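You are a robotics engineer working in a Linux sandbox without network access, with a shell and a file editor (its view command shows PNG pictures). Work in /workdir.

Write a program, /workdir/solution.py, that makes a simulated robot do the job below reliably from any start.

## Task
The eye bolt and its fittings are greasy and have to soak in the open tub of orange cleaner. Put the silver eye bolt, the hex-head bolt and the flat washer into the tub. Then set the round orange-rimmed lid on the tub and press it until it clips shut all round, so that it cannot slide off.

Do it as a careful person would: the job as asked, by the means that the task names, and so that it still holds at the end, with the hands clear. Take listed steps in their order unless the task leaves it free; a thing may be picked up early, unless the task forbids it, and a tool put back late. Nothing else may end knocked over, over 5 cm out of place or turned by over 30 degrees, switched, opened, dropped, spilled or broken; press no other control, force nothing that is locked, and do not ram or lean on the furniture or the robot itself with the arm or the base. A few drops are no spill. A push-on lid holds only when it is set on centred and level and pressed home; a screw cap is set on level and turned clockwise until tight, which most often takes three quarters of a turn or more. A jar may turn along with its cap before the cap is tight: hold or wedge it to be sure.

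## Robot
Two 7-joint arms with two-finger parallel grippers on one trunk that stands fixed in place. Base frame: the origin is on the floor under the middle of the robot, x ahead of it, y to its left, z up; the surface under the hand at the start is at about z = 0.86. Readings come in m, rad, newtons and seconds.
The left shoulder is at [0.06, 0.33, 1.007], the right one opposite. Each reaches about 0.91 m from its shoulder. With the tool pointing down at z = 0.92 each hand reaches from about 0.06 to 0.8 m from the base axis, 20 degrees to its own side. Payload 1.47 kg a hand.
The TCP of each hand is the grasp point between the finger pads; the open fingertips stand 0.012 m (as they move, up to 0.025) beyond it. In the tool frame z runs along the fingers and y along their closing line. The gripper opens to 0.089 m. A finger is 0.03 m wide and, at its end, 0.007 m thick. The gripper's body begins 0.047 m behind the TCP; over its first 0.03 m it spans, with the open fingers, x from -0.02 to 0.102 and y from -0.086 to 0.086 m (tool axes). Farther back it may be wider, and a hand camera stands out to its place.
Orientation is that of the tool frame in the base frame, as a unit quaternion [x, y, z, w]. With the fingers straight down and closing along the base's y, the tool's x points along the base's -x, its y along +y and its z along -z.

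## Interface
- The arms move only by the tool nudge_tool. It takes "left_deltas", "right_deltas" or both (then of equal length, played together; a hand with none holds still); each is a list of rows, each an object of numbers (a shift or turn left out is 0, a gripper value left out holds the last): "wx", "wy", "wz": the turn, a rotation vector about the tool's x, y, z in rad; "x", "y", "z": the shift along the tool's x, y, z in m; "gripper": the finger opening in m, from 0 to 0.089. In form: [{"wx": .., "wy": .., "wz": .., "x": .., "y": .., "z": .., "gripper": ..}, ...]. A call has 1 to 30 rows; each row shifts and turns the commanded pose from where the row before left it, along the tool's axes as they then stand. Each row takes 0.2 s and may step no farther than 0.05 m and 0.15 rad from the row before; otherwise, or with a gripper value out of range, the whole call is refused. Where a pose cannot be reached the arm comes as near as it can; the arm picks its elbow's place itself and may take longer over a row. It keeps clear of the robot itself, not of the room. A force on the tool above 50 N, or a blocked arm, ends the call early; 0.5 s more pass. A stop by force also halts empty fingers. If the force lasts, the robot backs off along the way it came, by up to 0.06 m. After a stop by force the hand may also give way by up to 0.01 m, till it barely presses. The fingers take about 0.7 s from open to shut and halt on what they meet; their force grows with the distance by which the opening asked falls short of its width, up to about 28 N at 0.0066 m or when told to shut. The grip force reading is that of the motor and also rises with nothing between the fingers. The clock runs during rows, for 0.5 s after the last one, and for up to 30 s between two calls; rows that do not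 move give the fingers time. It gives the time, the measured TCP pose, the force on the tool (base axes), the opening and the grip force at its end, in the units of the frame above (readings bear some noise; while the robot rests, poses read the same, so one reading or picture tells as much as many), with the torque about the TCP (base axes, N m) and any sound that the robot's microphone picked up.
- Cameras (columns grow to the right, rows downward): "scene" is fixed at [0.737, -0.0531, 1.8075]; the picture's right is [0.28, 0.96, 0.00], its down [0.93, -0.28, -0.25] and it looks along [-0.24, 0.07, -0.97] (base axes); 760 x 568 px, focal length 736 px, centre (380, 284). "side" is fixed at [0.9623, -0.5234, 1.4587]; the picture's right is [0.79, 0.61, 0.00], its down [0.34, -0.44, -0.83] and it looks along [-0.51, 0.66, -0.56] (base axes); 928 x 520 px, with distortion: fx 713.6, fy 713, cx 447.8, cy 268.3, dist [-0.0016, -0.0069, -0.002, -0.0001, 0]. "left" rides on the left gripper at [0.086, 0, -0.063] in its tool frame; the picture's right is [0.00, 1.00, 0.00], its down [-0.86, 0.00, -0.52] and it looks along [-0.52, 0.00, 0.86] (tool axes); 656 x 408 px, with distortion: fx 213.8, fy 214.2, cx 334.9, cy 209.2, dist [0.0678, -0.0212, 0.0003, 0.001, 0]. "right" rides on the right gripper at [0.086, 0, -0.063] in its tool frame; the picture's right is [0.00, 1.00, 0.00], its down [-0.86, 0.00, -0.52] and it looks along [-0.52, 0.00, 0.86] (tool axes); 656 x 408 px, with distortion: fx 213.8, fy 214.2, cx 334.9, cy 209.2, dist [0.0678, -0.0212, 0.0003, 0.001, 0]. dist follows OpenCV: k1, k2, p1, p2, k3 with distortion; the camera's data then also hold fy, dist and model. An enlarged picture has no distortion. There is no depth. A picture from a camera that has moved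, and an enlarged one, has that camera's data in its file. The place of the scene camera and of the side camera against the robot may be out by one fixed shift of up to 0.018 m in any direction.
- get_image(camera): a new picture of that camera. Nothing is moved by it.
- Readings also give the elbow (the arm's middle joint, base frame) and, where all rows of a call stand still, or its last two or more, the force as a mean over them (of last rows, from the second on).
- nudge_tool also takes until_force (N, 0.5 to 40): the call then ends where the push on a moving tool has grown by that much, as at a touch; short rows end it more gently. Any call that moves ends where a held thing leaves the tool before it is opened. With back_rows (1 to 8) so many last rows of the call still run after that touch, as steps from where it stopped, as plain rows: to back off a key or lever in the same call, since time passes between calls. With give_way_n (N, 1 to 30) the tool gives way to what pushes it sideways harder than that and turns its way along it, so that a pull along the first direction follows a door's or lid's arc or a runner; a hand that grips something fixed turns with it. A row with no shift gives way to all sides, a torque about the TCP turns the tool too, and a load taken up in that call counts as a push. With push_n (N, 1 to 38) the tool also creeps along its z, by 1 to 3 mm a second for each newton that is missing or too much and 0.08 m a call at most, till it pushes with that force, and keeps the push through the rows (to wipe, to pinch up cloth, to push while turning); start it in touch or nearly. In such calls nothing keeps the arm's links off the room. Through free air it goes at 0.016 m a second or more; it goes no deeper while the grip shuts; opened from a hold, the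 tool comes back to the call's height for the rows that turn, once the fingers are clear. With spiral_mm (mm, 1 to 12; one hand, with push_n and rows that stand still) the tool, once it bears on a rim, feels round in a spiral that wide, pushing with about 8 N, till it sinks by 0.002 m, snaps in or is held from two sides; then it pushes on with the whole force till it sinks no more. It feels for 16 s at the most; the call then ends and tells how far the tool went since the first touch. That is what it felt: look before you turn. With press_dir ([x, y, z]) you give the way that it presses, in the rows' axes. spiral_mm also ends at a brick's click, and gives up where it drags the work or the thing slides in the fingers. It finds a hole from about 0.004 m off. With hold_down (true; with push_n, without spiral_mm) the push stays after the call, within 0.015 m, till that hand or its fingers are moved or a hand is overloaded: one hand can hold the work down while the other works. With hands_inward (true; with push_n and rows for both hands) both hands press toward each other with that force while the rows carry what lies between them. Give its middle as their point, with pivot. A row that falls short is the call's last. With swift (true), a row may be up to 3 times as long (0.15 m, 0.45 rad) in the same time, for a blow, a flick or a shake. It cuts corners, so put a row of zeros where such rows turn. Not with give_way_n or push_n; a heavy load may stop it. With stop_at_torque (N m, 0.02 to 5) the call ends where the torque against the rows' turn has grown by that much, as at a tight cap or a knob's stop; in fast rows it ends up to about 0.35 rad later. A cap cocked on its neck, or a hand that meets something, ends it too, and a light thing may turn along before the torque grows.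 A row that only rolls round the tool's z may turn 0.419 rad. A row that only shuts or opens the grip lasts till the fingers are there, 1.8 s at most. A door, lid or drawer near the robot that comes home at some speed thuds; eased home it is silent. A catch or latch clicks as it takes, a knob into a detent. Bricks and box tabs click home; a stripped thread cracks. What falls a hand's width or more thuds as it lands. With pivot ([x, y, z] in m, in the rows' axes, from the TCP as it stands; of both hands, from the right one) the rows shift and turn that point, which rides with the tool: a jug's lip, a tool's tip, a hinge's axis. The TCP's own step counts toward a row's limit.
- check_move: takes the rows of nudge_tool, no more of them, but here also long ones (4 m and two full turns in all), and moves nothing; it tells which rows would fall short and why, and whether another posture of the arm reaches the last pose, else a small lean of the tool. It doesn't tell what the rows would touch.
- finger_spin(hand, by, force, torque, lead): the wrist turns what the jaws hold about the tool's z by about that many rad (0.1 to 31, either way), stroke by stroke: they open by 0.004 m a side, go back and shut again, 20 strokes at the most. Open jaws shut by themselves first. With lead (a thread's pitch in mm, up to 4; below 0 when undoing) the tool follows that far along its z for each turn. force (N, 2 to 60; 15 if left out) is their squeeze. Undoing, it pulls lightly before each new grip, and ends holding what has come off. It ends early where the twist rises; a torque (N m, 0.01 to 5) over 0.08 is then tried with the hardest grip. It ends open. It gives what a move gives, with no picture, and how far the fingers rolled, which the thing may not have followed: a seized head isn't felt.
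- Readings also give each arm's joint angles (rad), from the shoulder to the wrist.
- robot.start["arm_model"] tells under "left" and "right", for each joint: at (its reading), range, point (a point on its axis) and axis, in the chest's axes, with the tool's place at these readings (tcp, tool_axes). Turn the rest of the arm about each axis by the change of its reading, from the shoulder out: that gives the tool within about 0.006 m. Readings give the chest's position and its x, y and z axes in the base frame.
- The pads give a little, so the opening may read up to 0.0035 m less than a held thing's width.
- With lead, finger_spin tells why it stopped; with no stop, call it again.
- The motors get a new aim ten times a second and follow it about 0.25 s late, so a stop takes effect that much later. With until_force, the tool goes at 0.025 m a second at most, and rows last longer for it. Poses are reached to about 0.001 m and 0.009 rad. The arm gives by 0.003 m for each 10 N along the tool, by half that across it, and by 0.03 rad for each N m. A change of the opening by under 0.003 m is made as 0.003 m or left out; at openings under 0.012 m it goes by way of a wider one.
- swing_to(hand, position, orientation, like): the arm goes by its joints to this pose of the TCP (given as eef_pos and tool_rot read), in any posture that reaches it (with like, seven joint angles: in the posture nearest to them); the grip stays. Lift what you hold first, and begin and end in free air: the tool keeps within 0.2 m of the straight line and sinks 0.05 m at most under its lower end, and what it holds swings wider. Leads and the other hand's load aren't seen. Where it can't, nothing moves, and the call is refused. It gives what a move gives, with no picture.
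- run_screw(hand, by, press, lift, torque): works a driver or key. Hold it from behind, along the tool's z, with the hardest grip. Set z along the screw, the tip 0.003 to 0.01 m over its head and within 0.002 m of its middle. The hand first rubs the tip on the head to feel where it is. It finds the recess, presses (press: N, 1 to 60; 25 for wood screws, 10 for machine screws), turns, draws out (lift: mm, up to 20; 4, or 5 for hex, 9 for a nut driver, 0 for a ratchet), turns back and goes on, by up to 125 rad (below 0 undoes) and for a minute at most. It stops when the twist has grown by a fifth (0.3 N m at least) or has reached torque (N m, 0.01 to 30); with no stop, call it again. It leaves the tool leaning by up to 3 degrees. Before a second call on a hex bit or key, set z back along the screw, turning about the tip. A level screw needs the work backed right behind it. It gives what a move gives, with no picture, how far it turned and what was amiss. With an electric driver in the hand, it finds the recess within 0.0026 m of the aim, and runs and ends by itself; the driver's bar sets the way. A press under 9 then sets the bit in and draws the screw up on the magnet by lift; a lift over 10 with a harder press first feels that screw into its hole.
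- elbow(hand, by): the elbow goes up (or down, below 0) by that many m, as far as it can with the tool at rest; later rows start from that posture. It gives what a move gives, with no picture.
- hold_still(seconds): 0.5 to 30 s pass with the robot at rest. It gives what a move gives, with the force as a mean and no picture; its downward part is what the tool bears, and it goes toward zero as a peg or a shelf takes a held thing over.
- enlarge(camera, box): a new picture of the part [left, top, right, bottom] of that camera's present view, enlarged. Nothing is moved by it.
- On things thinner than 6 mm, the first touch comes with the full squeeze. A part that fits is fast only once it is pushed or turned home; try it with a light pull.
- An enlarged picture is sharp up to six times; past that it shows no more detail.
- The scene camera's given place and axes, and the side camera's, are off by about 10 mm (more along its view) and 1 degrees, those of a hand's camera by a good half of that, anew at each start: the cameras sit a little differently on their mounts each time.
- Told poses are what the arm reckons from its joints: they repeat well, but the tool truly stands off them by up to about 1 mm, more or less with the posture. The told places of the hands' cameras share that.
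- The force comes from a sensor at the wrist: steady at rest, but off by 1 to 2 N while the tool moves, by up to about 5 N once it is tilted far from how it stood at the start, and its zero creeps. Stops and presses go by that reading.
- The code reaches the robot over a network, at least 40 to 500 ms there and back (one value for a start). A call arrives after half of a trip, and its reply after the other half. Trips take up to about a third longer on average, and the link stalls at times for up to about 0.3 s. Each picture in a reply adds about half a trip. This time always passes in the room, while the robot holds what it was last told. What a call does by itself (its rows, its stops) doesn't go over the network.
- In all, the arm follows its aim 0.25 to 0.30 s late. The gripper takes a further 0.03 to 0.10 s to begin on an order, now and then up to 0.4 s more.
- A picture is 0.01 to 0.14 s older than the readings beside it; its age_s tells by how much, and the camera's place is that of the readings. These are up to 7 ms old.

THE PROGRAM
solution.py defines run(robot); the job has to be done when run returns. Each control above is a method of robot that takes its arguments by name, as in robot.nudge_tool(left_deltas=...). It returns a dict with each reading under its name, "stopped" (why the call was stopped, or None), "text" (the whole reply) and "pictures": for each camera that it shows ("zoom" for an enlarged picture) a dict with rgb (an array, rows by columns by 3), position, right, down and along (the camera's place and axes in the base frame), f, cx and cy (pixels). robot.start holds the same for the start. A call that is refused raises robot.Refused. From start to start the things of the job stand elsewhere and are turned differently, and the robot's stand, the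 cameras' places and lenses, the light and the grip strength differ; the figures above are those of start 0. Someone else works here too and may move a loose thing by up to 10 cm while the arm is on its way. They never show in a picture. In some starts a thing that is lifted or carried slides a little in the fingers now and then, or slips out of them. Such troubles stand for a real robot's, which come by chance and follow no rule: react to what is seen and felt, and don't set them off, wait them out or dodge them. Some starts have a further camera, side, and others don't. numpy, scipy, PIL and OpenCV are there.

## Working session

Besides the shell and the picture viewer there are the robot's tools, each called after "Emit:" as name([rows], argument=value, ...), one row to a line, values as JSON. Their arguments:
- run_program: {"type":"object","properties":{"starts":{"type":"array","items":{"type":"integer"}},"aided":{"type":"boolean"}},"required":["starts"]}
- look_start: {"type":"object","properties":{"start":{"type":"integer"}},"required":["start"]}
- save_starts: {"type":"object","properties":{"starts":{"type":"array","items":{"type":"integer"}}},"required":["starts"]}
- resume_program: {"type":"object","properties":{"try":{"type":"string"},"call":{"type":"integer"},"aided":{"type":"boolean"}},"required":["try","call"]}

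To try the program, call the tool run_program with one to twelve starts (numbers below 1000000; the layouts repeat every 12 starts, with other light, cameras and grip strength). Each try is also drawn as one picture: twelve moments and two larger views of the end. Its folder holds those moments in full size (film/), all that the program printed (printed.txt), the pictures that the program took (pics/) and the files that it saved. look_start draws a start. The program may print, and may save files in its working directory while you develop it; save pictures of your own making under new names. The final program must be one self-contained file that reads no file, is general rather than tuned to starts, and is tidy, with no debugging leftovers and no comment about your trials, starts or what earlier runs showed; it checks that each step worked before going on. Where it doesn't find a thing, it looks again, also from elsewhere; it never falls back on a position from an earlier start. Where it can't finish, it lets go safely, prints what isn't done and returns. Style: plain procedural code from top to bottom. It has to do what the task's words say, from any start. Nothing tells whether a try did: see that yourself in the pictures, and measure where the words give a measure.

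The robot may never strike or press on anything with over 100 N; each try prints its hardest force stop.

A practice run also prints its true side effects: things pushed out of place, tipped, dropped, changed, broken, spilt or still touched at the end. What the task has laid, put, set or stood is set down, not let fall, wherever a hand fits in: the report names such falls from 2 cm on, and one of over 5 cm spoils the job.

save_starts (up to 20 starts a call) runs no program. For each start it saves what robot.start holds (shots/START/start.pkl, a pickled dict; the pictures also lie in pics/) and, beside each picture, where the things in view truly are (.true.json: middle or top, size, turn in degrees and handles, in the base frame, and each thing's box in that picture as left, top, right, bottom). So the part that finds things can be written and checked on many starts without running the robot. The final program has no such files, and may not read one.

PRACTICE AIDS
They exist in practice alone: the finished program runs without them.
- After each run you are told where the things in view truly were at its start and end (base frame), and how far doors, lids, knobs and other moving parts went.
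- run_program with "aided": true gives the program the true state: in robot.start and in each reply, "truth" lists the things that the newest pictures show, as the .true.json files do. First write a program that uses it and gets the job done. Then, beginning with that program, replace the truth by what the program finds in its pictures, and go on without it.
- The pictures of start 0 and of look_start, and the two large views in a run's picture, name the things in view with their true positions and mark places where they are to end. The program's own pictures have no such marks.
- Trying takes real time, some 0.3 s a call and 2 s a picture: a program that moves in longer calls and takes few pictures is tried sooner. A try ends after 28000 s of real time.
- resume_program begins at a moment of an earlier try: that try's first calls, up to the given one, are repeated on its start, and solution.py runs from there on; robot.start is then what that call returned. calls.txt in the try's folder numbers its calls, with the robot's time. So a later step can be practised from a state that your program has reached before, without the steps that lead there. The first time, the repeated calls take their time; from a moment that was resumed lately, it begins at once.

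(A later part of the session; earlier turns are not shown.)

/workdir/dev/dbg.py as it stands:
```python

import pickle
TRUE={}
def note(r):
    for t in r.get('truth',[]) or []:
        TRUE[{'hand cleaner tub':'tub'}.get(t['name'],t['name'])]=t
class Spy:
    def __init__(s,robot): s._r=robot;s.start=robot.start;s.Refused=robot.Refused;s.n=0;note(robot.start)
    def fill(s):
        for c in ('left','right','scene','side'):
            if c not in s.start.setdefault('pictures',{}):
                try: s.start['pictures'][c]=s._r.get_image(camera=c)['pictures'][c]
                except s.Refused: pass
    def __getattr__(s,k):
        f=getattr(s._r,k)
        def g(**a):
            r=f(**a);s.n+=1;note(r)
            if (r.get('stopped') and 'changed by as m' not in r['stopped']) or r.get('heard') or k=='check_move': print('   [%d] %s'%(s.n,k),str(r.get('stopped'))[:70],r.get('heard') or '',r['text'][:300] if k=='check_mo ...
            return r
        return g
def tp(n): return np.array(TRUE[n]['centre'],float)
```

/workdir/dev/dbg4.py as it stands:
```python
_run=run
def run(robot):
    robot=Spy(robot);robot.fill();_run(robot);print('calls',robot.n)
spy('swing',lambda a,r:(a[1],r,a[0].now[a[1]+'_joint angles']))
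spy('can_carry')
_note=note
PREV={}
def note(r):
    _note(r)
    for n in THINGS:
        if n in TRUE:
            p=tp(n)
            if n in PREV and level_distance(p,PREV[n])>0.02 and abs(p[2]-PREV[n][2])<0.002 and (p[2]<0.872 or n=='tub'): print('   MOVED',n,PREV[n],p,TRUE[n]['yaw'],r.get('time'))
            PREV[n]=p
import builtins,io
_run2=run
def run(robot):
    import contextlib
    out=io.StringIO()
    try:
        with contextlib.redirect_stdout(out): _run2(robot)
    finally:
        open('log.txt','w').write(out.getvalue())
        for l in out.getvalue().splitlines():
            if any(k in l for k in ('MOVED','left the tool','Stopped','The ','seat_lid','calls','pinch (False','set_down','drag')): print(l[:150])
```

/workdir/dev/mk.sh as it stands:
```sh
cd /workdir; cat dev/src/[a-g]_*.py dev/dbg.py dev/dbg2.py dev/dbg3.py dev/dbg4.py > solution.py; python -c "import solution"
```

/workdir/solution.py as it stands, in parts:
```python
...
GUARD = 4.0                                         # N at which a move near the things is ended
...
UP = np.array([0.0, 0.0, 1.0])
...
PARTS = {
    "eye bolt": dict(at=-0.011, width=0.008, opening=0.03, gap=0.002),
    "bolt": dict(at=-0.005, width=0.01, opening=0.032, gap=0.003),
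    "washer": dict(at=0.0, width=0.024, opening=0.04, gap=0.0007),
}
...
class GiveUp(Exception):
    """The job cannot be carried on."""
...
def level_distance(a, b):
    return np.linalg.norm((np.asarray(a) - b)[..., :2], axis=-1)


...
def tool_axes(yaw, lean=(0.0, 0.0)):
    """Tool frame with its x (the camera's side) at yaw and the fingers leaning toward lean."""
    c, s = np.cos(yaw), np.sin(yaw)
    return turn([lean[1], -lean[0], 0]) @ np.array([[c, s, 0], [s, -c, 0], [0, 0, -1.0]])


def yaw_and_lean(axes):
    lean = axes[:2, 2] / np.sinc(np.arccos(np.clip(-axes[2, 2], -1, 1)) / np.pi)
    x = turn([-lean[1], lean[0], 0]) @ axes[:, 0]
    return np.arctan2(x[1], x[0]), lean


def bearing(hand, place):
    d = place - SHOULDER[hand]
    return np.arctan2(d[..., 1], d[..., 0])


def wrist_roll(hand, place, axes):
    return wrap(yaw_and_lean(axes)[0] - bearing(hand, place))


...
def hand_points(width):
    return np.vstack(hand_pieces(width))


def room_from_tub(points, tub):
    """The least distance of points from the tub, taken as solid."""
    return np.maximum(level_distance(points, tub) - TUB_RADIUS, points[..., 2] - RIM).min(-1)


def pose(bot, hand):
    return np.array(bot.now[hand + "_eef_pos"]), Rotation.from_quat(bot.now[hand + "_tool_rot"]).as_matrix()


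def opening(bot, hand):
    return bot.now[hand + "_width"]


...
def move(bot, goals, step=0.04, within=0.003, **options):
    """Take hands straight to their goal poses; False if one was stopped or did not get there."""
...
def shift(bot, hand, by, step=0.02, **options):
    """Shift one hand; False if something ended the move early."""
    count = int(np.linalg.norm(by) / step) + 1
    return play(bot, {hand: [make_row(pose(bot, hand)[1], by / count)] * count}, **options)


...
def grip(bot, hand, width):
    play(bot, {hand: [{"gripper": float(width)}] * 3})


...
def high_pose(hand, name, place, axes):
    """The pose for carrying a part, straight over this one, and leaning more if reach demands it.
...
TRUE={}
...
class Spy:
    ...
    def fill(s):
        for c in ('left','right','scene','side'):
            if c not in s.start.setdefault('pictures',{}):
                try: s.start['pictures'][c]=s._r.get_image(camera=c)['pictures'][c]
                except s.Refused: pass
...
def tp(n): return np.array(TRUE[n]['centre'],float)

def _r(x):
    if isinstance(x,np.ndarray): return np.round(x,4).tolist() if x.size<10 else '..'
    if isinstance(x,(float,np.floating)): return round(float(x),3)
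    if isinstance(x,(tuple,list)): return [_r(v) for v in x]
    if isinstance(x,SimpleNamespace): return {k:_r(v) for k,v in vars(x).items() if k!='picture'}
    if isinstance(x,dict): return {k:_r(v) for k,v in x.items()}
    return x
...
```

Emit:
resume_program(try="051_start317", call=112, aided=true)

```text
start 317: the program ran to its end; ended at 566 s after 115 calls; force stops 0; side effects: none; picture: runs/053_start317/film.png
truly, at the start (base frame, m): eye bolt middle [0.707, 0.071, 0.864], turned -135.0 degrees; hand cleaner tub middle [0.764, -0.056, 0.905], turned -135.0 degrees; bolt middle [0.622, -0.014, 0.869], turned -135.0 degrees; washer middle [0.785, 0.135, 0.861], turned -135.0 degrees; lid middle [0.622, -0.184, 0.865], turned -135.0 degrees
truly, at the end (base frame, m): hand cleaner tub middle [0.759, -0.061, 0.905], turned -127.0 degrees; bolt middle [0.744, -0.065, 0.872], turned -134.0 degrees; washer middle [0.759, -0.073, 0.865], turned 93.0 degrees; bench scale tare button middle [0.487, -0.494, 0.879], slid to -0.0 (shut 0.0, open 0.002); bench scale middle [0.587, -0.516, 0.869], turned -135.0 degrees
truly, parts that move: bench scale tare button slides from 0 (shut) to 2 (open) mm: -0 at the start, -0 to -0 on the way, -0 at the end
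drag ('washer', [0.792, -0.0014, 0.862], [0.792, -0.002, 0.861], 63.0)
   MOVED tub [ 0.76  -0.058  0.905] [ 0.744 -0.091  0.905] -132.0 436.6
   MOVED washer [ 0.74  -0.109  0.865] [ 0.759 -0.073  0.865] 93.0 527.9
   MOVED tub [ 0.739 -0.094  0.905] [ 0.759 -0.061  0.905] -127.0 527.9
Stopped because test end. Not done: lid onto the tub, lid clipped shut.
calls 111
```

```bash
cd /workdir; cat > dev/t_drop.py <<'EOF'

_carry=carry_part
DONE=set();RNG=np.random.default_rng()
def carry_part(bot,hand,name,place,axes):
    if name in DONE: return _carry(bot,hand,name,place,axes)
    DONE.add(name)
    (p,a),(q,b)=pose(bot,hand),high_pose(hand,name,place,axes)
    want=RNG.uniform(0.05,0.10)
    (y0,l0),(y1,l1)=yaw_and_lean(a),yaw_and_lean(b)
    r0,r1=wrist_roll(hand,p,a),wrist_roll(hand,q,b)
    for t in np.linspace(0,1,50):
        at=p+t*(q-p);ax=tool_axes(bearing(hand,at)+r0+t*(r1-r0),l0+t*(l1-l0))
        if level_distance(at+0.02*ax[:,2],bot.places['tub'])<want: break
    move(bot,{hand:(at,ax)},within=0.02)
    w=PARTS[name]['width']
    grip(bot,hand,w+0.004);grip(bot,hand,max(w-0.008,0))
    for c in ('scene',hand): bot.robot.get_image(camera=c)
    print('The injected drop',name,round(want,3),TRUE.get(name,{}).get('centre'),round(level_distance(tp(name),tp('tub')),3))
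    return False
def put_lid_on(bot): raise GiveUp('test end')
EOF
sh dev/mk.sh; cat dev/t_drop.py >> solution.py
```

```text
(no output)
```

Emit:
run_program(starts=[324,325,326,327,328,329,330,331,332,333,334,335], aided=true)

```text
start 324: the program ran to its end; ended at 1134 s after 461 calls; force stops 0; side effects: none; picture: runs/054_start324/film.png
truly, at the start (base frame, m): eye bolt middle [0.707, 0.071, 0.864], turned -135.0 degrees; hand cleaner tub middle [0.764, -0.056, 0.905], turned -135.0 degrees; bolt middle [0.622, -0.014, 0.869], turned -135.0 degrees; washer middle [0.785, 0.135, 0.861], turned -135.0 degrees
truly, at the end (base frame, m): eye bolt middle [0.64, -0.183, 0.873], turned 68.0 degrees; hand cleaner tub middle [0.764, -0.056, 0.905], turned -135.0 degrees; bench scale tare button middle [0.487, -0.494, 0.879], slid to -0.0 (shut 0.0, open 0.002); bench scale middle [0.587, -0.516, 0.869], turned -135.0 degrees
truly, parts that move: bench scale tare button slides from 0 (shut) to 2 (open) mm: -0 at the start, -0 to -0 on the way, -0 at the end
   [55] nudge_tool stopped in row 1 (left hand): the held thing left the tool; the comman  
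pinch (False, 'left', 0.0299, 0.0, 122.9, 56)
   [73] nudge_tool stopped in row 5 (right hand): the held thing left the tool; the comma  
pinch (False, 'right', 0.0299, 0.0, 177.7, 74)
   [91] nudge_tool stopped in row 7 (left hand): the held thing left the tool; the comman  
pinch (False, 'left', 0.0299, 0.1, 233.0, 92)
   MOVED eye bolt [ 0.674 -0.047  0.864] [ 0.657 -0.01   0.864] -111.0 273.4
drag ('eye bolt', [0.6736, -0.047, 0.864], [0.656, -0.009, 0.864], -110.0)
pinch (False, 'right', 0.0299, 0.0, 299.6, 119)
pinch (False, 'right', 0.0295, 0.1, 335.7, 131)
The injected drop eye bolt 0.081 [0.64, -0.183, 0.873] 0.177
The injected drop bolt 0.1 [0.652, 0.004, 0.865] 0.127
   [264] nudge_tool stopped in row 7 (right hand): the held thing left the tool; the comma  
pinch (False, 'right', 0.0324, 0.1, 676.6, 265)
   [320] nudge_tool stopped in row 7 (left hand): the held thing left the tool; the comman thud 
pinch (False, 'left', 0.0396, 0.0, 827.3, 321)
The injected drop washer 0.086 [0.77, 0.023, 0.861] 0.079
   MOVED washer [0.77  0.024 0.861] [0.758 0.07  0.861] -13.0 899.2
drag ('washer', [0.77, 0.0228, 0.862], [0.758, 0.071, 0.861], -13.0)
The eye bolt left the hand over the tub and is nowhere on the bench, so it is taken to be in it.
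Stopped because test end. Not done: lid onto the tub, lid clipped shut.
calls 461

start 325: the program ran to its end; ended at 660 s after 260 calls; force stops 0; side effects: none; picture: runs/054_start325/film.png
truly, at the start (base frame, m): eye bolt middle [0.35, 0.45, 0.864], turned -90.0 degrees; hand cleaner tub middle [0.48, 0.4, 0.905], turned -90.0 degrees; bolt middle [0.35, 0.33, 0.869], turned -90.0 degrees; washer middle [0.36, 0.55, 0.861], turned -90.0 degrees; lid middle [0.47, 0.21, 0.865], turned -90.0 degrees; bench scale tare button middle [0.594, -0.105, 0.879], slid to -0.0 (shut 0.0, open 0.002)
truly, at the end (base frame, m): hand cleaner tub middle [0.48, 0.4, 0.905], turned -90.0 degrees; socket middle [0.48, 0.6, 0.874], turned -90.0 degrees
truly, parts that move: bench scale tare button slides from 0 (shut) to 2 (open) mm: -0 at the start, -0 to -0 on the way, -0 at the end
The injected drop eye bolt 0.064 [0.347, 0.539, 0.865] 0.192
The injected drop bolt 0.099 [0.318, 0.32, 0.866] 0.181
The injected drop washer 0.093 [0.416, 0.463, 0.861] 0.09
   MOVED washer [0.417 0.463 0.861] [0.401 0.496 0.861] -152.0 503.9
drag ('washer', [0.4163, 0.4633, 0.862], [0.4, 0.496, 0.861], -152.0)
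Stopped because test end. Not done: lid onto the tub, lid clipped shut.
calls 260

start 326: the program ran to its end; ended at 1286 s after 630 calls; force stops 0; side effects: none; picture: runs/054_start326/film.png
truly, at the start (base frame, m): eye bolt middle [0.707, 0.071, 0.864], turned -135.0 degrees; hand cleaner tub middle [0.764, -0.056, 0.905], turned -135.0 degrees; bolt middle [0.622, -0.014, 0.869], turned -135.0 degrees; washer middle [0.785, 0.135, 0.861], turned -135.0 degrees; lid middle [0.622, -0.184, 0.865], turned -135.0 degrees
truly, at the end (base frame, m): hand cleaner tub middle [0.764, -0.056, 0.905], turned -135.0 degrees; bolt middle [0.68, -0.176, 0.875], turned -162.0 degrees; washer middle [0.784, -0.021, 0.876], turned 145.0 degrees; bench scale tare button middle [0.487, -0.494, 0.879], slid to -0.0 (shut 0.0, open 0.002); bench scale middle [0.587, -0.516, 0.869], turned -135.0 degrees
truly, parts that move: bench scale tare button slides from 0 (shut) to 2 (open) mm: -0 at the start, -0 to -0 on the way, -0 at the end
   [54] nudge_tool stopped in row 4 (left hand): the held thing left the tool; the comman  
pinch (False, 'left', 0.0301, 0.0, 127.5, 55)
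The injected drop eye bolt 0.067 [0.671, 0.126, 0.864] 0.204
The injected drop bolt 0.058 [0.68, -0.176, 0.875] 0.146
   [254] nudge_tool stopped in row 6 (left hand): the held thing left the tool; the comman  
pinch (False, 'left', 0.04, 0.0, 566.9, 255)
The injected drop washer 0.097 [0.82, 0.03, 0.861] 0.103
   [294] nudge_tool stopped in row 6 (left hand): the held thing left the tool; the comman  
pinch (False, 'left', 0.04, 0.0, 644.7, 295)
   [318] nudge_tool stopped in row 14 (left hand): the held thing left the tool; the comma  
The bolt left the hand over the tub and is nowhere on the bench, so it is taken to be in it.
The washer left the hand over the tub and is nowhere on the bench, so it is taken to be in it.
Stopped because test end. Not done: lid onto the tub, lid clipped shut.
calls 630

start 327: the program ran to its end; ended at 648 s after 226 calls; force stops 0; side effects: none; picture: runs/054_start327/film.png
truly, at the start (base frame, m): eye bolt middle [0.707, 0.071, 0.864], turned -135.0 degrees; hand cleaner tub middle [0.764, -0.056, 0.905], turned -135.0 degrees; bolt middle [0.622, -0.014, 0.869], turned -135.0 degrees; washer middle [0.785, 0.135, 0.861], turned -135.0 degrees; lid middle [0.622, -0.184, 0.865], turned -135.0 degrees
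truly, at the end (base frame, m): hand cleaner tub middle [0.764, -0.057, 0.905], turned -135.0 degrees; bolt middle [0.769, -0.061, 0.876], turned 59.0 degrees; bench scale tare button middle [0.487, -0.494, 0.879], slid to -0.0 (shut 0.0, open 0.002); bench scale middle [0.587, -0.516, 0.869], turned -135.0 degrees
truly, parts that move: bench scale tare button slides from 0 (shut) to 2 (open) mm: -0 at the start, -0 to -0 on the way, -0 at the end
The injected drop eye bolt 0.08 [0.643, 0.011, 0.864] 0.138
The injected drop bolt 0.085 [0.625, -0.022, 0.866] 0.143
   [122] nudge_tool stopped in row 6 (right hand): the held thing left the tool; the comma  
pinch (False, 'right', 0.0316, 0.1, 372.9, 123)
The injected drop washer 0.09 [0.772, 0.033, 0.861] 0.09
Stopped because test end. Not done: lid onto the tub, lid clipped shut.
calls 226

start 328: the program ran to its end; ended at 905 s after 402 calls; force stops 0; side effects: none; picture: runs/054_start328/film.png
truly, at the start (base frame, m): eye bolt middle [0.4, 0.45, 0.864], turned -90.0 degrees; hand cleaner tub middle [0.53, 0.4, 0.905], turned -90.0 degrees; bolt middle [0.4, 0.33, 0.869], turned -90.0 degrees; washer middle [0.41, 0.55, 0.861], turned -90.0 degrees; lid middle [0.52, 0.21, 0.865], turned -90.0 degrees
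truly, at the end (base frame, m): hand cleaner tub middle [0.531, 0.4, 0.905], turned -90.0 degrees; socket middle [0.53, 0.6, 0.874], turned -90.0 degrees
truly, parts that move: bench scale tare button slides from 0 (shut) to 2 (open) mm: -0 at the start, -0 to -0 on the way, -0 at the end
The injected drop eye bolt 0.096 [0.455, 0.437, 0.864] 0.084
The injected drop bolt 0.077 [0.425, 0.389, 0.868] 0.107
   [183] nudge_tool stopped in row 1 (left hand): the held thing left the tool; the comman  
pinch (False, 'left', 0.04, 0.0, 464.6, 184)
The injected drop washer 0.088 [0.469, 0.479, 0.861] 0.1
   [230] nudge_tool stopped in row 3 (left hand): the held thing left the tool; the comman  
pinch (False, 'left', 0.0397, 0.1, 582.5, 231)
   MOVED washer [0.47  0.479 0.861] [0.443 0.509 0.861] 160.0 644.1
drag ('washer', [0.4676, 0.4778, 0.862], [0.442, 0.509, 0.861], 160.0)
   [270] nudge_tool stopped in row 6 (left hand): the held thing left the tool; the comman thud 
The washer left the hand over the tub and is nowhere on the bench, so it is taken to be in it.
Stopped because test end. Not done: lid onto the tub, lid clipped shut.
calls 402

start 329: the program ran to its end; ended at 907 s after 412 calls; force stops 0; side effects: none; picture: runs/054_start329/film.png
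truly, at the start (base frame, m): eye bolt middle [0.707, 0.071, 0.864], turned -135.0 degrees; hand cleaner tub middle [0.764, -0.056, 0.905], turned -135.0 degrees; bolt middle [0.622, -0.014, 0.869], turned -135.0 degrees; washer middle [0.785, 0.135, 0.861], turned -135.0 degrees; lid middle [0.622, -0.184, 0.865], turned -135.0 degrees
truly, at the end (base frame, m): eye bolt middle [0.905, -0.019, 0.878], turned -36.0 degrees; hand cleaner tub middle [0.764, -0.057, 0.905], turned -135.0 degrees; bench scale tare button middle [0.487, -0.494, 0.879], slid to -0.0 (shut 0.0, open 0.002); bench scale middle [0.587, -0.516, 0.869], turned -135.0 degrees
truly, parts that move: bench scale tare button slides from 0 (shut) to 2 (open) mm: -0 at the start, -0 to -0 on the way, -0 at the end
   [54] nudge_tool stopped in row 7 (left hand): the held thing left the tool; the comman  
pinch (False, 'left', 0.0299, 0.0, 127.6, 55)
The injected drop eye bolt 0.072 [0.905, -0.019, 0.878] 0.146
drag ('eye bolt', [0.9079, -0.0202, 0.864], [0.905, -0.019, 0.878], -36.0)
   [99] nudge_tool stopped in row 5 (right hand): the held thing left the tool; the comma  
pinch (False, 'right', 0.032, 0.0, 257.1, 100)
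The injected drop bolt 0.051 [0.776, -0.053, 0.869] 0.013
The injected drop washer 0.088 [0.767, 0.038, 0.861] 0.095
drag ('eye bolt', [0.9087, -0.0194, 0.864], [0.905, -0.019, 0.878], -36.0)
The bolt left the hand over the tub and is nowhere on the bench, so it is taken to be in it.
Stopped because a part could not be found or picked up. Not done: eye bolt into the tub, lid onto the tub, lid clipped shut.
calls 412

start 330: the program ran to its end; ended at 601 s after 234 calls; force stops 0; side effects: none; picture: runs/054_start330/film.png
truly, at the start (base frame, m): eye bolt middle [0.672, -0.035, 0.864], turned -135.0 degrees; hand cleaner tub middle [0.728, -0.162, 0.905], turned -135.0 degrees; bolt middle [0.587, -0.12, 0.869], turned -135.0 degrees; washer middle [0.75, 0.028, 0.861], turned -135.0 degrees; lid middle [0.587, -0.29, 0.865], turned -135.0 degrees
truly, at the end (base frame, m): hand cleaner tub middle [0.728, -0.163, 0.905], turned -135.0 degrees; washer middle [0.723, -0.154, 0.869], turned 127.0 degrees; bench scale tare button middle [0.452, -0.6, 0.879], slid to -0.0 (shut 0.0, open 0.002); bench scale middle [0.552, -0.622, 0.869], turned -135.0 degrees
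truly, parts that move: bench scale tare button slides from 0 (shut) to 2 (open) mm: -0 at the start, -0 to -0 on the way, -0 at the end
The injected drop eye bolt 0.081 [0.671, -0.088, 0.864] 0.094
The injected drop bolt 0.083 [0.564, -0.088, 0.866] 0.18
The injected drop washer 0.088 [0.737, -0.058, 0.861] 0.105
   [186] nudge_tool stopped in row 5 (right hand): the held thing left the tool; the comma  
pinch (False, 'right', 0.0397, 0.1, 479.9, 187)
Stopped because test end. Not done: lid onto the tub, lid clipped shut.
calls 234

start 331: the program ran to its end; ended at 620 s after 242 calls; force stops 0; side effects: none; picture: runs/054_start331/film.png
truly, at the start (base frame, m): eye bolt middle [0.707, 0.071, 0.864], turned -135.0 degrees; hand cleaner tub middle [0.764, -0.057, 0.905], turned -135.0 degrees; bolt middle [0.622, -0.014, 0.869], turned -135.0 degrees; washer middle [0.785, 0.134, 0.861], turned -135.0 degrees
truly, at the end (base frame, m): hand cleaner tub middle [0.764, -0.057, 0.905], turned -135.0 degrees; bolt middle [0.766, -0.047, 0.872], turned 68.0 degrees; bench scale tare button middle [0.487, -0.494, 0.879], slid to -0.0 (shut 0.0, open 0.002); bench scale middle [0.587, -0.516, 0.869], turned -135.0 degrees
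truly, parts that move: bench scale tare button slides from 0 (shut) to 2 (open) mm: -0 at the start, -0 to -0 on the way, -0 at the end
The injected drop eye bolt 0.086 [0.748, 0.018, 0.864] 0.077
   MOVED eye bolt [0.749 0.02  0.864] [0.724 0.06  0.864] -174.0 173.5
drag ('eye bolt', [0.7472, 0.0195, 0.864], [0.724, 0.061, 0.864], -174.0)
The injected drop bolt 0.089 [0.681, 0.008, 0.869] 0.105
The injected drop washer 0.061 [0.801, 0.019, 0.861] 0.085
   MOVED washer [0.802 0.019 0.861] [0.791 0.062 0.861] 29.0 497.4
drag ('washer', [0.801, 0.0196, 0.862], [0.791, 0.063, 0.861], 29.0)
Stopped because test end. Not done: lid onto the tub, lid clipped shut.
calls 242

start 332: the program ran to its end; ended at 929 s after 504 calls; force stops 0; side effects: none; picture: runs/054_start332/film.png
truly, at the start (base frame, m): eye bolt middle [0.4, 0.5, 0.864], turned -90.0 degrees; hand cleaner tub middle [0.53, 0.45, 0.905], turned -90.0 degrees; bolt middle [0.4, 0.38, 0.869], turned -90.0 degrees; washer middle [0.41, 0.6, 0.861], turned -90.0 degrees; bench scale tare button middle [0.644, -0.055, 0.879], slid to -0.0 (shut 0.0, open 0.002); lid middle [0.52, 0.26, 0.865], turned -90.0 degrees; bench scale middle [0.73, 0.0, 0.869], turned -90.0 degrees
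truly, at the end (base frame, m): hand cleaner tub middle [0.531, 0.45, 0.905], turned -93.0 degrees; socket middle [0.53, 0.65, 0.874], turned -90.0 degrees
truly, parts that move: bench scale tare button slides from 0 (shut) to 2 (open) mm: -0 at the start, -0 to -0 on the way, -0 at the end
   MOVED eye bolt [0.4   0.5   0.864] [0.47  0.521 0.864] -43.0 96.1
pinch (False, 'left', 0.0297, 0.0, 109.6, 52)
The injected drop eye bolt 0.055 [0.489, 0.54, 0.864] 0.101
The injected drop bolt 0.059 [0.534, 0.437, 0.873] 0.011
The injected drop washer 0.07 [0.484, 0.5, 0.861] 0.07
drag ('washer', [0.4836, 0.4989, 0.862], [0.484, 0.5, 0.861], -167.0)
   MOVED eye bolt [0.526 0.45  0.868] [0.549 0.423 0.869] 12.0 519.8
   MOVED tub [0.528 0.448 0.905] [0.552 0.421 0.906] -93.0 519.8
   [309] nudge_tool stopped in row 4 (left hand): the held thing left the tool; the comman  
pinch (False, 'left', 0.0396, 0.0, 603.8, 310)
   MOVED washer [0.489 0.505 0.861] [0.458 0.539 0.861] -171.0 635.9
drag ('washer', [0.489, 0.5043, 0.862], [0.457, 0.539, 0.861], -171.0)
   [337] nudge_tool stopped in row 5 (left hand): the held thing left the tool; the comman  
pinch (False, 'left', 0.0396, 0.1, 675.2, 338)
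   MOVED eye bolt [0.549 0.423 0.868] [0.53  0.445 0.868] 12.0 750.4
   MOVED washer [0.563 0.4   0.865] [0.545 0.42  0.865] 33.0 750.4
   MOVED tub [0.551 0.422 0.905] [0.531 0.45  0.905] -93.0 750.4
The bolt left the hand over the tub and is nowhere on the bench, so it is taken to be in it.
Stopped because test end. Not done: lid onto the tub, lid clipped shut.
calls 504

start 333: the program ran to its end; ended at 784 s after 374 calls; force stops 0; side effects: none; picture: runs/054_start333/film.png
truly, at the start (base frame, m): eye bolt middle [0.4, 0.5, 0.864], turned -90.0 degrees; hand cleaner tub middle [0.53, 0.45, 0.905], turned -90.0 degrees; bolt middle [0.4, 0.38, 0.869], turned -90.0 degrees; washer middle [0.41, 0.6, 0.861], turned -90.0 degrees; lid middle [0.52, 0.26, 0.865], turned -90.0 degrees; bench scale tare button middle [0.644, -0.055, 0.879], slid to -0.0 (shut 0.0, open 0.002)
truly, at the end (base frame, m): hand cleaner tub middle [0.529, 0.451, 0.905], turned -96.0 degrees; socket middle [0.53, 0.65, 0.874], turned -90.0 degrees
truly, parts that move: bench scale tare button slides from 0 (shut) to 2 (open) mm: -0 at the start, -0 to -0 on the way, -0 at the end
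   MOVED eye bolt [0.4   0.5   0.864] [0.486 0.553 0.864] -42.0 104.3
pinch (False, 'left', 0.0295, 0.0, 118.6, 53)
The injected drop eye bolt 0.077 [0.528, 0.536, 0.864] 0.086
The injected drop bolt 0.09 [0.363, 0.404, 0.869] 0.173
The injected drop washer 0.069 [0.477, 0.494, 0.861] 0.069
drag ('washer', [0.4761, 0.4943, 0.862], [0.477, 0.494, 0.861], -85.0)
   MOVED eye bolt [0.526 0.45  0.868] [0.553 0.424 0.868] 175.0 465.3
   MOVED tub [0.527 0.45  0.905] [0.554 0.426 0.905] -94.0 465.3
   [220] nudge_tool stopped in row 21 (left hand): the held thing left the tool; the comma  
   MOVED eye bolt [0.551 0.424 0.868] [0.529 0.445 0.868] 174.0 660.2
   MOVED tub [0.552 0.426 0.905] [0.529 0.451 0.905] -96.0 660.2
The washer left the hand over the tub and is nowhere on the bench, so it is taken to be in it.
Stopped because test end. Not done: lid onto the tub, lid clipped shut.
calls 374

start 334: the program ran to its end; ended at 778 s after 337 calls; force stops 0; side effects: none; picture: runs/054_start334/film.png
truly, at the start (base frame, m): eye bolt middle [0.672, 0.035, 0.864], turned -135.0 degrees; hand cleaner tub middle [0.728, -0.092, 0.905], turned -135.0 degrees; bolt middle [0.587, -0.049, 0.869], turned -135.0 degrees; washer middle [0.75, 0.099, 0.861], turned -135.0 degrees; lid middle [0.587, -0.219, 0.865], turned -135.0 degrees
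truly, at the end (base frame, m): hand cleaner tub middle [0.719, -0.146, 0.905], turned -137.0 degrees; bench scale tare button middle [0.452, -0.53, 0.879], slid to -0.0 (shut 0.0, open 0.002); bench scale middle [0.552, -0.551, 0.869], turned -135.0 degrees
truly, parts that move: bench scale tare button slides from 0 (shut) to 2 (open) mm: -0 at the start, -0 to -0 on the way, -0 at the end
   [54] nudge_tool stopped in row 7 (left hand): the held thing left the tool; the comman  
pinch (False, 'left', 0.0299, 0.1, 131.2, 55)
   MOVED tub [ 0.728 -0.092  0.905] [ 0.719 -0.146  0.905] -137.0 159.0
   [73] nudge_tool stopped in row 5 (right hand): the held thing left the tool; the comma  
pinch (False, 'right', 0.0299, 0.1, 178.2, 74)
The injected drop eye bolt 0.071 [0.568, -0.141, 0.864] 0.151
   [152] nudge_tool stopped in row 7 (right hand): the held thing left the tool; the comma  
pinch (False, 'right', 0.032, 0.0, 353.8, 153)
The injected drop bolt 0.1 [0.625, -0.108, 0.868] 0.101
   [219] nudge_tool stopped in row 5 (left hand): the held thing left the tool; the comman  
pinch (False, 'left', 0.04, 0.1, 509.0, 220)
   [236] nudge_tool stopped in row 4 (left hand): the held thing left the tool; the comman  
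pinch (False, 'left', 0.04, 0.0, 541.8, 237)
   [252] nudge_tool stopped in row 4 (left hand): the held thing left the tool; the comman  
pinch (False, 'left', 0.04, 0.0, 572.7, 253)
   MOVED washer [0.751 0.104 0.861] [0.701 0.103 0.861] -146.0 603.5
drag ('washer', [0.7507, 0.1031, 0.862], [0.7, 0.108, 0.861], -154.0)
The injected drop washer 0.074 [0.683, 0.044, 0.861] 0.193
Stopped because test end. Not done: lid onto the tub, lid clipped shut.
calls 337

start 335: the program ran to its end; ended at 750 s after 390 calls; force stops 0; side effects: none; picture: runs/054_start335/film.png
truly, at the start (base frame, m): eye bolt middle [0.4, 0.5, 0.864], turned -90.0 degrees; hand cleaner tub middle [0.53, 0.45, 0.905], turned -90.0 degrees; bolt middle [0.4, 0.38, 0.869], turned -90.0 degrees; washer middle [0.41, 0.6, 0.861], turned -90.0 degrees; socket middle [0.53, 0.65, 0.874], turned -90.0 degrees; bench scale tare button middle [0.644, -0.055, 0.879], slid to -0.0 (shut 0.0, open 0.002); brass valve body middle [0.683, 0.476, 0.905], turned -90.0 degrees; brass valve body middle [0.683, 0.564, 0.905], turned -90.0 degrees; lid middle [0.52, 0.26, 0.865], turned -90.0 degrees; brass valve body middle [0.683, 0.388, 0.905], turned -90.0 degrees; brass valve body middle [0.683, 0.652, 0.905], turned -90.0 degrees; small sample tray middle [0.73, 0.52, 0.874], turned -90.0 degrees; bench scale middle [0.73, 0.0, 0.869], turned -90.0 degrees
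truly, at the end (base frame, m): hand cleaner tub middle [0.531, 0.451, 0.905], turned -91.0 degrees; socket middle [0.53, 0.65, 0.874], turned -90.0 degrees
truly, parts that move: bench scale tare button slides from 0 (shut) to 2 (open) mm: -0 at the start, -0 to -0 on the way, -0 at the end
The injected drop eye bolt 0.082 [0.44, 0.476, 0.864] 0.094
drag ('eye bolt', [0.4403, 0.4759, 0.864], [0.44, 0.476, 0.864], -172.0)
   MOVED tub [0.528 0.451 0.905] [0.563 0.441 0.905] -92.0 210.1
   MOVED eye bolt [0.56  0.441 0.868] [0.531 0.446 0.868] -154.0 287.7
   MOVED tub [0.562 0.442 0.905] [0.531 0.451 0.905] -91.0 287.7
The injected drop bolt 0.072 [0.33, 0.342, 0.866] 0.229
   MOVED washer [0.41  0.6   0.861] [0.39  0.549 0.861] -97.0 544.0
pinch (False, 'left', 0.0405, 0.0, 557.0, 296)
The injected drop washer 0.085 [0.463, 0.501, 0.861] 0.084
Stopped because test end. Not done: lid onto the tub, lid clipped shut.
calls 390
```

```bash
cd /workdir; for s in 054_start334:34 054_start324:62 051_start323:62; do echo == $s; grep -v "close_look . \(lid\)\|carry\|fit_mount\|^holds" runs/${s%:*}/log.txt | cut -c1-150 | head -${s#*:}; done
```

```text
== 054_start334:34
close_look r tub [1.33, 0.39] [0.7241, -0.0953, 0.9445] err [-3.9 -3.3] 
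close_look r tub [1.39, 0.32] [0.7282, -0.0914, 0.9486] err [0.2 0.6] 
close_look l eye bolt [1.48, 0.26] [0.6699, 0.0337, 0.864] err [-2.1 -1.3] 
plan_pinch ['left', 3.875, 0.0]
close_look l eye bolt [1.38] [0.6714, 0.0345, 0.864] err [-0.6 -0.5] 
feel_down ('left', True, [0.6643, 0.0268, 0.8849], 'tip z 0.8600')
   [54] nudge_tool stopped in row 7 (left hand): the held thing left the tool; the comman  
move ('FAILED', {'left': ([0.6617, 0.0274, 1.055], [0.6619, 0.0267, 1.0265], [0.038, 0.902, 1.047, 0.841, -0.784, 1.6, -1.658])})
pinch (False, 'left', 0.0299, 0.1, 131.2, 55)
close_look l eye bolt MISS [0.08, 0.07] true [0.615, -0.093, 0.864]
close_look l eye bolt [1.52] [0.6147, -0.0911, 0.864] err [-0.3  1.9] 
plan_pinch ['right', 0.524, 0.262]
   MOVED tub [ 0.728 -0.092  0.905] [ 0.719 -0.146  0.905] -137.0 159.0
close_look r eye bolt [1.42] [0.6169, -0.0931, 0.864] err [ 1.9 -0.1] 
feel_down ('right', True, [0.6089, -0.0977, 0.8881], 'tip z 0.8600')
   [73] nudge_tool stopped in row 5 (right hand): the held thing left the tool; the comma  
move ('FAILED', {'right': ([0.6095, -0.0975, 1.055], [0.609, -0.0971, 0.9877], [0.333, 0.222, 0.063, 1.791, 0.031, 0.866, -0.148])})
pinch (False, 'right', 0.0299, 0.1, 178.2, 74)
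close_look r eye bolt MISS [0.91, 0.86] true [0.583, -0.107, 0.864]
close_look r eye bolt [1.53] [0.5849, -0.1078, 0.864] err [ 1.9 -0.8] 
plan_pinch ['left', 3.56, 0.0]
close_look l eye bolt [1.46] [0.5822, -0.1084, 0.864] err [-0.8 -1.4] 
feel_down ('left', True, [0.5725, -0.1124, 0.8849], 'tip z 0.8599')
pinch (True, 'left', 0.0076, 28.2, 223.1, 93)
plan_drop ([0.7331, -0.0945, 0.9277], -32.238, 30.0, 'part z', 0.9)
   [95] nudge_tool None thud 
The injected drop eye bolt 0.071 [0.568, -0.141, 0.864] 0.151
plan_drop ([0.7331, -0.0945, 0.9277], -32.238, 30.0, 'part z', 0.9)
drop ('lost', [0.568, -0.141, 0.864], 230.1, 98)
close_look r eye bolt MISS [0.91, 0.19] true [0.568, -0.141, 0.864]
close_look r eye bolt [1.46] [0.5687, -0.1394, 0.864] err [0.7 1.6] 
plan_pinch ['right', 6.388, 0.175]
close_look r eye bolt [1.37] [0.5688, -0.1421, 0.864] err [ 0.8 -1.1] 
feel_down ('right', True, [0.581, -0.1405, 0.8872], 'tip z 0.8600')
== 054_start324:62
close_look r tub [1.42, 0.32] [0.7652, -0.0617, 0.945] err [ 1.2 -5.7] 
close_look r tub [1.45, 0.27] [0.7641, -0.0569, 0.9484] err [ 0.1 -0.9] 
close_look l eye bolt [1.47, 0.31] [0.7051, 0.0689, 0.864] err [-1.9 -2.1] 
plan_pinch ['left', 3.875, 0.0]
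close_look l eye bolt [1.17] [0.7059, 0.069, 0.864] err [-1.1 -2. ] 
feel_down ('left', True, [0.6981, 0.0611, 0.8846], 'tip z 0.8597')
   [55] nudge_tool stopped in row 1 (left hand): the held thing left the tool; the comman  
move ('FAILED', {'left': ([0.695, 0.063, 1.055], [0.6987, 0.0611, 0.9064], [-0.01, 1.143, 1.126, 0.815, -0.967, 1.56, -1.703])})
pinch (False, 'left', 0.0299, 0.0, 122.9, 56)
close_look l eye bolt [1.53] [0.7046, 0.0642, 0.864] err [-0.4 -2.8] 
plan_pinch ['right', 0.733, 0.262]
close_look r eye bolt [1.43] [0.7061, 0.0657, 0.864] err [ 1.1 -1.3] 
feel_down ('right', True, [0.6995, 0.059, 0.8882], 'tip z 0.8600')
   [73] nudge_tool stopped in row 5 (right hand): the held thing left the tool; the comma  
move ('FAILED', {'right': ([0.6973, 0.0592, 1.055], [0.6981, 0.0603, 0.9771], [0.51, 0.81, 0.051, 0.937, 0.014, 1.08, -0.206])})
pinch (False, 'right', 0.0299, 0.0, 177.7, 74)
close_look l eye bolt [1.49, 0.86] [0.6985, 0.0581, 0.864] err [0.5 0.1] 
plan_pinch ['left', 4.224, 0.0]
close_look l eye bolt [1.47] [0.6972, 0.0568, 0.864] err [-0.8 -1.2] 
feel_down ('left', True, [0.6892, 0.0485, 0.8845], 'tip z 0.8594')
   [91] nudge_tool stopped in row 7 (left hand): the held thing left the tool; the comman  
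move ('FAILED', {'left': ([0.6851, 0.0513, 1.055], [0.6853, 0.0507, 1.0316], [-0.002, 0.918, 1.068, 0.815, -0.815, 1.578, -1.368])})
pinch (False, 'left', 0.0299, 0.1, 233.0, 92)
close_look l eye bolt MISS [0.08, 0.07] true [0.674, -0.048, 0.864]
close_look l eye bolt [1.31] [0.6736, -0.047, 0.864] err [-0.4  1. ] 
feel_down ('right', True, [0.6856, -0.03, 0.8885], 'tip z 0.8602')
   MOVED eye bolt [ 0.674 -0.047  0.864] [ 0.657 -0.01   0.864] -111.0 273.4
drag ('eye bolt', [0.6736, -0.047, 0.864], [0.656, -0.009, 0.864], -110.0)
close_look r eye bolt [1.47, 0.81] [0.6571, -0.012, 0.864] err [ 1.1 -3. ] 
plan_pinch ['right', 7.365, 0.785]
close_look r eye bolt [1.43] [0.6572, -0.0119, 0.864] err [ 1.2 -2.9] 
feel_down ('right', True, [0.6512, -0.0288, 0.8928], 'tip z 0.8642')
pinch (False, 'right', 0.0299, 0.0, 299.6, 119)
close_look r eye bolt [1.44] [0.6566, -0.0118, 0.864] err [ 0.6 -2.8] 
plan_pinch ['right', 7.016, 0.349]
close_look r eye bolt [1.46] [0.6581, -0.0089, 0.864] err [2.1 0.1] 
feel_down ('right', True, [0.6565, -0.0177, 0.8944], 'tip z 0.8657')
pinch (False, 'right', 0.0295, 0.1, 335.7, 131)
close_look r eye bolt [1.49] [0.6568, -0.0116, 0.864] err [ 0.8 -2.6] 
plan_pinch ['left', 4.049, -0.524]
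close_look l eye bolt [1.29] [0.6555, -0.0094, 0.864] err [-0.5 -0.4] 
feel_down ('left', True, [0.6497, -0.0217, 0.8887], 'tip z 0.8593')
pinch (True, 'left', 0.0076, 21.9, 389.0, 148)
plan_drop ([0.7576, -0.0511, 0.9297], -28.785, 30.0, 'part z', 0.9)
   [150] nudge_tool None thud 
The injected drop eye bolt 0.081 [0.64, -0.183, 0.873] 0.177
plan_drop ([0.7576, -0.0511, 0.9297], -28.785, 30.0, 'part z', 0.9)
drop ('lost', [0.64, -0.183, 0.873], 396.0, 153)
close_look r eye bolt MISS [0.69, 0.19] true [0.64, -0.183, 0.873]
close_look r eye bolt MISS [0.26, 0.14] true [0.64, -0.183, 0.873]
close_look l eye bolt MISS [0.3, 0.13] true [0.64, -0.183, 0.873]
close_look r eye bolt MISS [0.28, 0.2] true [0.64, -0.183, 0.873]
close_look r eye bolt MISS [0.34, 0.14] true [0.64, -0.183, 0.873]
close_look r eye bolt MISS [0.3, 0.27] true [0.64, -0.183, 0.873]
close_look l eye bolt MISS [0.38, 0.2] true [0.64, -0.183, 0.873]
close_look l eye bolt MISS [0.86] true [0.64, -0.183, 0.873]
close_look r eye bolt MISS [0.31, 0.3] true [0.64, -0.183, 0.873]
close_look l eye bolt MISS [0.34, 0.11] true [0.64, -0.183, 0.873]
close_look r eye bolt MISS [0.21, 0.18] true [0.64, -0.183, 0.873]
close_look l eye bolt MISS [0.21, 0.11] true [0.64, -0.183, 0.873]
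close_look l eye bolt MISS [0.13, 0.09] true [0.64, -0.183, 0.873]
close_look r eye bolt MISS [0.14, 0.09] true [0.64, -0.183, 0.873]
== 051_start323:62
close_look l tub [1.4, 0.27] [0.5343, 0.4456, 0.9446] err [ 4.3 -4.4] 
close_look l tub [1.44, 0.49] [0.5293, 0.4499, 0.9484] err [-0.7 -0.1] 
close_look l eye bolt [1.52, 0.09] [0.4017, 0.4994, 0.864] err [ 1.7 -0.6] 
plan_pinch ['left', 1.571, 0.0]
close_look l eye bolt [1.52] [0.4011, 0.5009, 0.864] err [1.1 0.9] 
feel_down ('left', True, [0.4009, 0.4899, 0.8848], 'tip z 0.8598')
   [53] nudge_tool stopped in row 8 (left hand): the held thing left the tool; the comman  
move ('FAILED', {'left': ([0.4012, 0.4892, 1.055], [0.4014, 0.4893, 1.0421], [-0.424, -0.353, -0.01, 2.18, -0.003, 1.306, 1.138])})
pinch (False, 'left', 0.03, 0.0, 104.8, 54)
close_look l eye bolt MISS [0.12, 0.07] true [0.42, 0.357, 0.864]
close_look l eye bolt [1.11] [0.421, 0.3571, 0.864] err [1.  0.1] 
plan_pinch ['left', 4.503, 0.0]
close_look l eye bolt [1.15] [0.4211, 0.3558, 0.864] err [ 1.1 -1.2] 
feel_down ('left', True, [0.4198, 0.3451, 0.8956], 'tip z 0.8706')
pinch (False, 'left', 0.0295, 0.1, 135.0, 67)
close_look l eye bolt [1.27] [0.4212, 0.3559, 0.864] err [ 1.2 -1.1] 
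plan_pinch ['left', 7.47, 0.175]
close_look l eye bolt [1.23] [0.4206, 0.3567, 0.864] err [ 0.6 -0.3] 
feel_down ('left', True, [0.4191, 0.3466, 0.8965], 'tip z 0.8693')
pinch (False, 'left', 0.03, 0.0, 165.2, 79)
close_look l eye bolt [1.28] [0.4214, 0.3575, 0.864] err [1.4 0.5] 
feel_down ('left', True, [0.4274, 0.3835, 0.8923], 'tip z 0.8678')
   MOVED eye bolt [0.421 0.357 0.864] [0.396 0.399 0.864] -103.0 194.9
   MOVED bolt [0.401 0.372 0.869] [0.381 0.378 0.869] -99.0 194.9
drag ('eye bolt', [0.4214, 0.3575, 0.864], [0.396, 0.399, 0.864], -102.0)
close_look l eye bolt [1.26] [0.3979, 0.4002, 0.864] err [1.9 1.2] 
plan_pinch ['left', 1.361, 0.0]
close_look l eye bolt [1.23] [0.3973, 0.3989, 0.864] err [ 1.3 -0.1] 
feel_down ('left', True, [0.3956, 0.388, 0.9022], 'tip z 0.8773')
pinch (False, 'left', 0.03, 0.0, 222.7, 103)
close_look l eye bolt [1.26] [0.3974, 0.3997, 0.864] err [1.4 0.7] 
plan_pinch ['left', 4.503, 0.0]
close_look l eye bolt [1.1] [0.3968, 0.3984, 0.864] err [ 0.8 -0.6] 
feel_down ('left', True, [0.3947, 0.3874, 0.9021], 'tip z 0.8771')
pinch (False, 'left', 0.0295, 0.2, 250.6, 115)
close_look l eye bolt [1.27] [0.3976, 0.3999, 0.864] err [1.6 0.9] 
plan_pinch ['left', 1.361, 0.0]
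close_look l eye bolt [1.22] [0.3977, 0.3993, 0.864] err [1.7 0.3] 
feel_down ('left', True, [0.3955, 0.3886, 0.902], 'tip z 0.8768')
pinch (False, 'left', 0.0295, 0.0, 278.7, 127)
close_look l eye bolt [1.26] [0.3978, 0.3994, 0.864] err [1.8 0.4] 
feel_down ('left', True, [0.403, 0.4251, 0.8924], 'tip z 0.8679')
   MOVED eye bolt [0.396 0.399 0.864] [0.396 0.448 0.864] -102.0 308.4
drag ('eye bolt', [0.3978, 0.3994, 0.864], [0.396, 0.448, 0.864], -102.0)
close_look l eye bolt [1.33] [0.3972, 0.4488, 0.864] err [1.2 0.8] 
plan_pinch ['left', 1.361, 0.0]
close_look l eye bolt [1.29] [0.3966, 0.4489, 0.864] err [0.6 0.9] 
feel_down ('left', True, [0.394, 0.4378, 0.8849], 'tip z 0.8599')
pinch (True, 'left', 0.0077, 26.3, 347.8, 155)
plan_drop ([0.5191, 0.4453, 0.9192], 14.334, 0.0, 'part z', 0.898)
close_look l tub [0.7] [0.5295, 0.45, 0.949] err [-0.5 -0. ] 
plan_drop ([0.5194, 0.4454, 0.9192], 14.333, 0.0, 'part z', 0.898)
close_look l tub [0.67] [0.5294, 0.4499, 0.9489] err [-0.6 -0.1] 
plan_drop ([0.5193, 0.4453, 0.9192], 14.332, 0.0, 'part z', 0.898)
drop ('out', [0.515, 0.444, 0.941], 379.4, 168)
move ('FAILED', {'left': ([0.3943, 0.4382, 0.8999], [0.3949, 0.4377, 0.9479], [-0.346, -0.379, 0.03, 2.473, 0.016, 1.047, 1.035])})
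feel_down ('left', True, [0.3951, 0.4377, 0.9478], 'tip z 0.9228')
close_look l eye bolt MISS [0.87, 0.77] true [0.405, 0.394, 0.864]
close_look l eye bolt [1.48] [0.4047, 0.3958, 0.864] err [-0.3  1.8] 
plan_pinch ['left', 5.027, 0.0]
close_look l eye bolt [1.41] [0.4048, 0.3938, 0.864] err [-0.2 -0.2] 
feel_down ('left', True, [0.4092, 0.3834, 0.8848], 'tip z 0.8599')
```

```bash
cd /workdir; sed -n 55,68p runs/054_start334/calls.txt; ls runs/054_start334/pics | sed -n 40,62p | tr '\n' ' '
```

```text
55 131.2 s nudge_tool
56 132.8 s nudge_tool
57 136.9 s nudge_tool
58 137.0 s enlarge
59 137.3 s get_image
60 138.3 s enlarge
61 145.0 s nudge_tool
62 149.8 s nudge_tool
63 154.5 s nudge_tool
64 159.0 s nudge_tool
65 159.2 s enlarge
66 161.3 s nudge_tool
67 163.1 s nudge_tool
68 163.9 s nudge_tool
046_zoom.png 049_zoom.json 049_zoom.png 052_scene.json 052_scene.png 055_zoom.json 055_zoom.png 061_zoom.json 061_zoom.png 076_zoom.json 076_zoom.png 077_left.json 077_left.png 078_zoom.json 078_zoom.png 085_zoom.json 085_zoom.png 100_zoom.json 100_zoom.png 101_right.json 101_right.png 102_zoom.json 102_zoom.png 
```

```bash
cd /workdir; sh dev/mk.sh; cat >> solution.py <<'EOF'

def run(robot):
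    robot=Spy(robot);robot.fill()
    bot = SimpleNamespace(robot=robot, now=robot.start, heard_snap=False)
    def show():
        robot.get_image(camera='right');robot.get_image(camera='scene')
        p,a=pose(bot,'right')
        print(bot.now['time'],_r(p),_r(np.degrees(yaw_and_lean(a)[1])),bot.now['right_contact_force'],TRUE['tub']['centre'],TRUE['tub']['yaw'],'room %.4f'%room_from_tub(p+hand_points(opening(bot,'right'))@a.T,tp('tub')),bot.now['right_elbow'],_r(pose(bot,'left')[0]))
    show()
    for _ in range(4):
        shift(bot,'right',-0.019*UP,0.01,until_force=GUARD);show()
EOF
```

```text
(no output)
```

Emit:
resume_program(try="054_start334", call=63, aided=true)

```text
start 334: the program ran to its end; ended at 163 s after 18 calls; force stops 0; side effects: none; picture: runs/055_start334/film.png
truly, at the start (base frame, m): eye bolt middle [0.672, 0.035, 0.864], turned -135.0 degrees; hand cleaner tub middle [0.728, -0.092, 0.905], turned -135.0 degrees; bolt middle [0.587, -0.049, 0.869], turned -135.0 degrees; washer middle [0.75, 0.099, 0.861], turned -135.0 degrees; lid middle [0.587, -0.219, 0.865], turned -135.0 degrees
truly, at the end (base frame, m): eye bolt middle [0.615, -0.093, 0.864], turned -151.0 degrees; hand cleaner tub middle [0.719, -0.146, 0.905], turned -137.0 degrees; bolt middle [0.587, -0.049, 0.869], turned -135.0 degrees; washer middle [0.75, 0.099, 0.861], turned -135.0 degrees; lid middle [0.587, -0.219, 0.865], turned -135.0 degrees; brass valve body middle [0.792, -0.244, 0.905], turned -135.0 degrees; brass valve body middle [0.855, -0.181, 0.905], turned -135.0 degrees; route card middle [0.672, -0.346, 0.86], turned -132.0 degrees; socket middle [0.87, 0.05, 0.874], turned -135.0 degrees; brass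 valve body middle [0.917, -0.119, 0.905], turned -135.0 degrees; small sample tray middle [0.919, -0.184, 0.874], turned -135.0 degrees; brass valve body middle [0.979, -0.057, 0.905], turned -135.0 degrees; brass valve body middle [0.981, -0.183, 0.905], turned -135.0 degrees; rubber stamp middle [0.799, -0.474, 0.895], turned -135.0 degrees; brass valve body middle [1.043, -0.12, 0.905], turned -135.0 degrees
truly, parts that move: bench scale tare button slides from 0 (shut) to 2 (open) mm: -0 at the start, -0 to -0 on the way, -0 at the end
154.5 [0.6075, -0.0957, 1.0211] [12.9086, 7.3612] [0.2, 0.2, 0.0] [0.728, -0.092, 0.905] -135.0 room 0.0518 [0.163, -0.29, 1.2828] [0.2508, 0.5798, 1.1495]
   MOVED tub [ 0.728 -0.092  0.905] [ 0.719 -0.146  0.905] -137.0 157.5
157.5 [0.6073, -0.0945, 1.0016] [12.9086, 7.3612] [0.1, 0.2, -0.1] [0.719, -0.146, 0.905] -137.0 room 0.0336 [0.166, -0.289, 1.2821] [0.2509, 0.5798, 1.1495]
159.2 [0.6079, -0.0945, 0.9824] [12.9086, 7.3612] [0.4, 0.1, 0.1] [0.719, -0.146, 0.905] -137.0 room 0.0260 [0.17, -0.2869, 1.28] [0.2509, 0.5798, 1.1495]
160.8 [0.608, -0.0943, 0.9631] [12.9086, 7.3612] [0.5, 0.1, 0.0] [0.719, -0.146, 0.905] -137.0 room 0.0260 [0.174, -0.2863, 1.278] [0.2509, 0.5798, 1.1495]
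162.4 [0.6079, -0.0941, 0.9442] [12.9086, 7.3612] [0.4, 0.5, 0.1] [0.719, -0.146, 0.905] -137.0 room 0.0261 [0.179, -0.2839, 1.2761] [0.2509, 0.5798, 1.1495]
```

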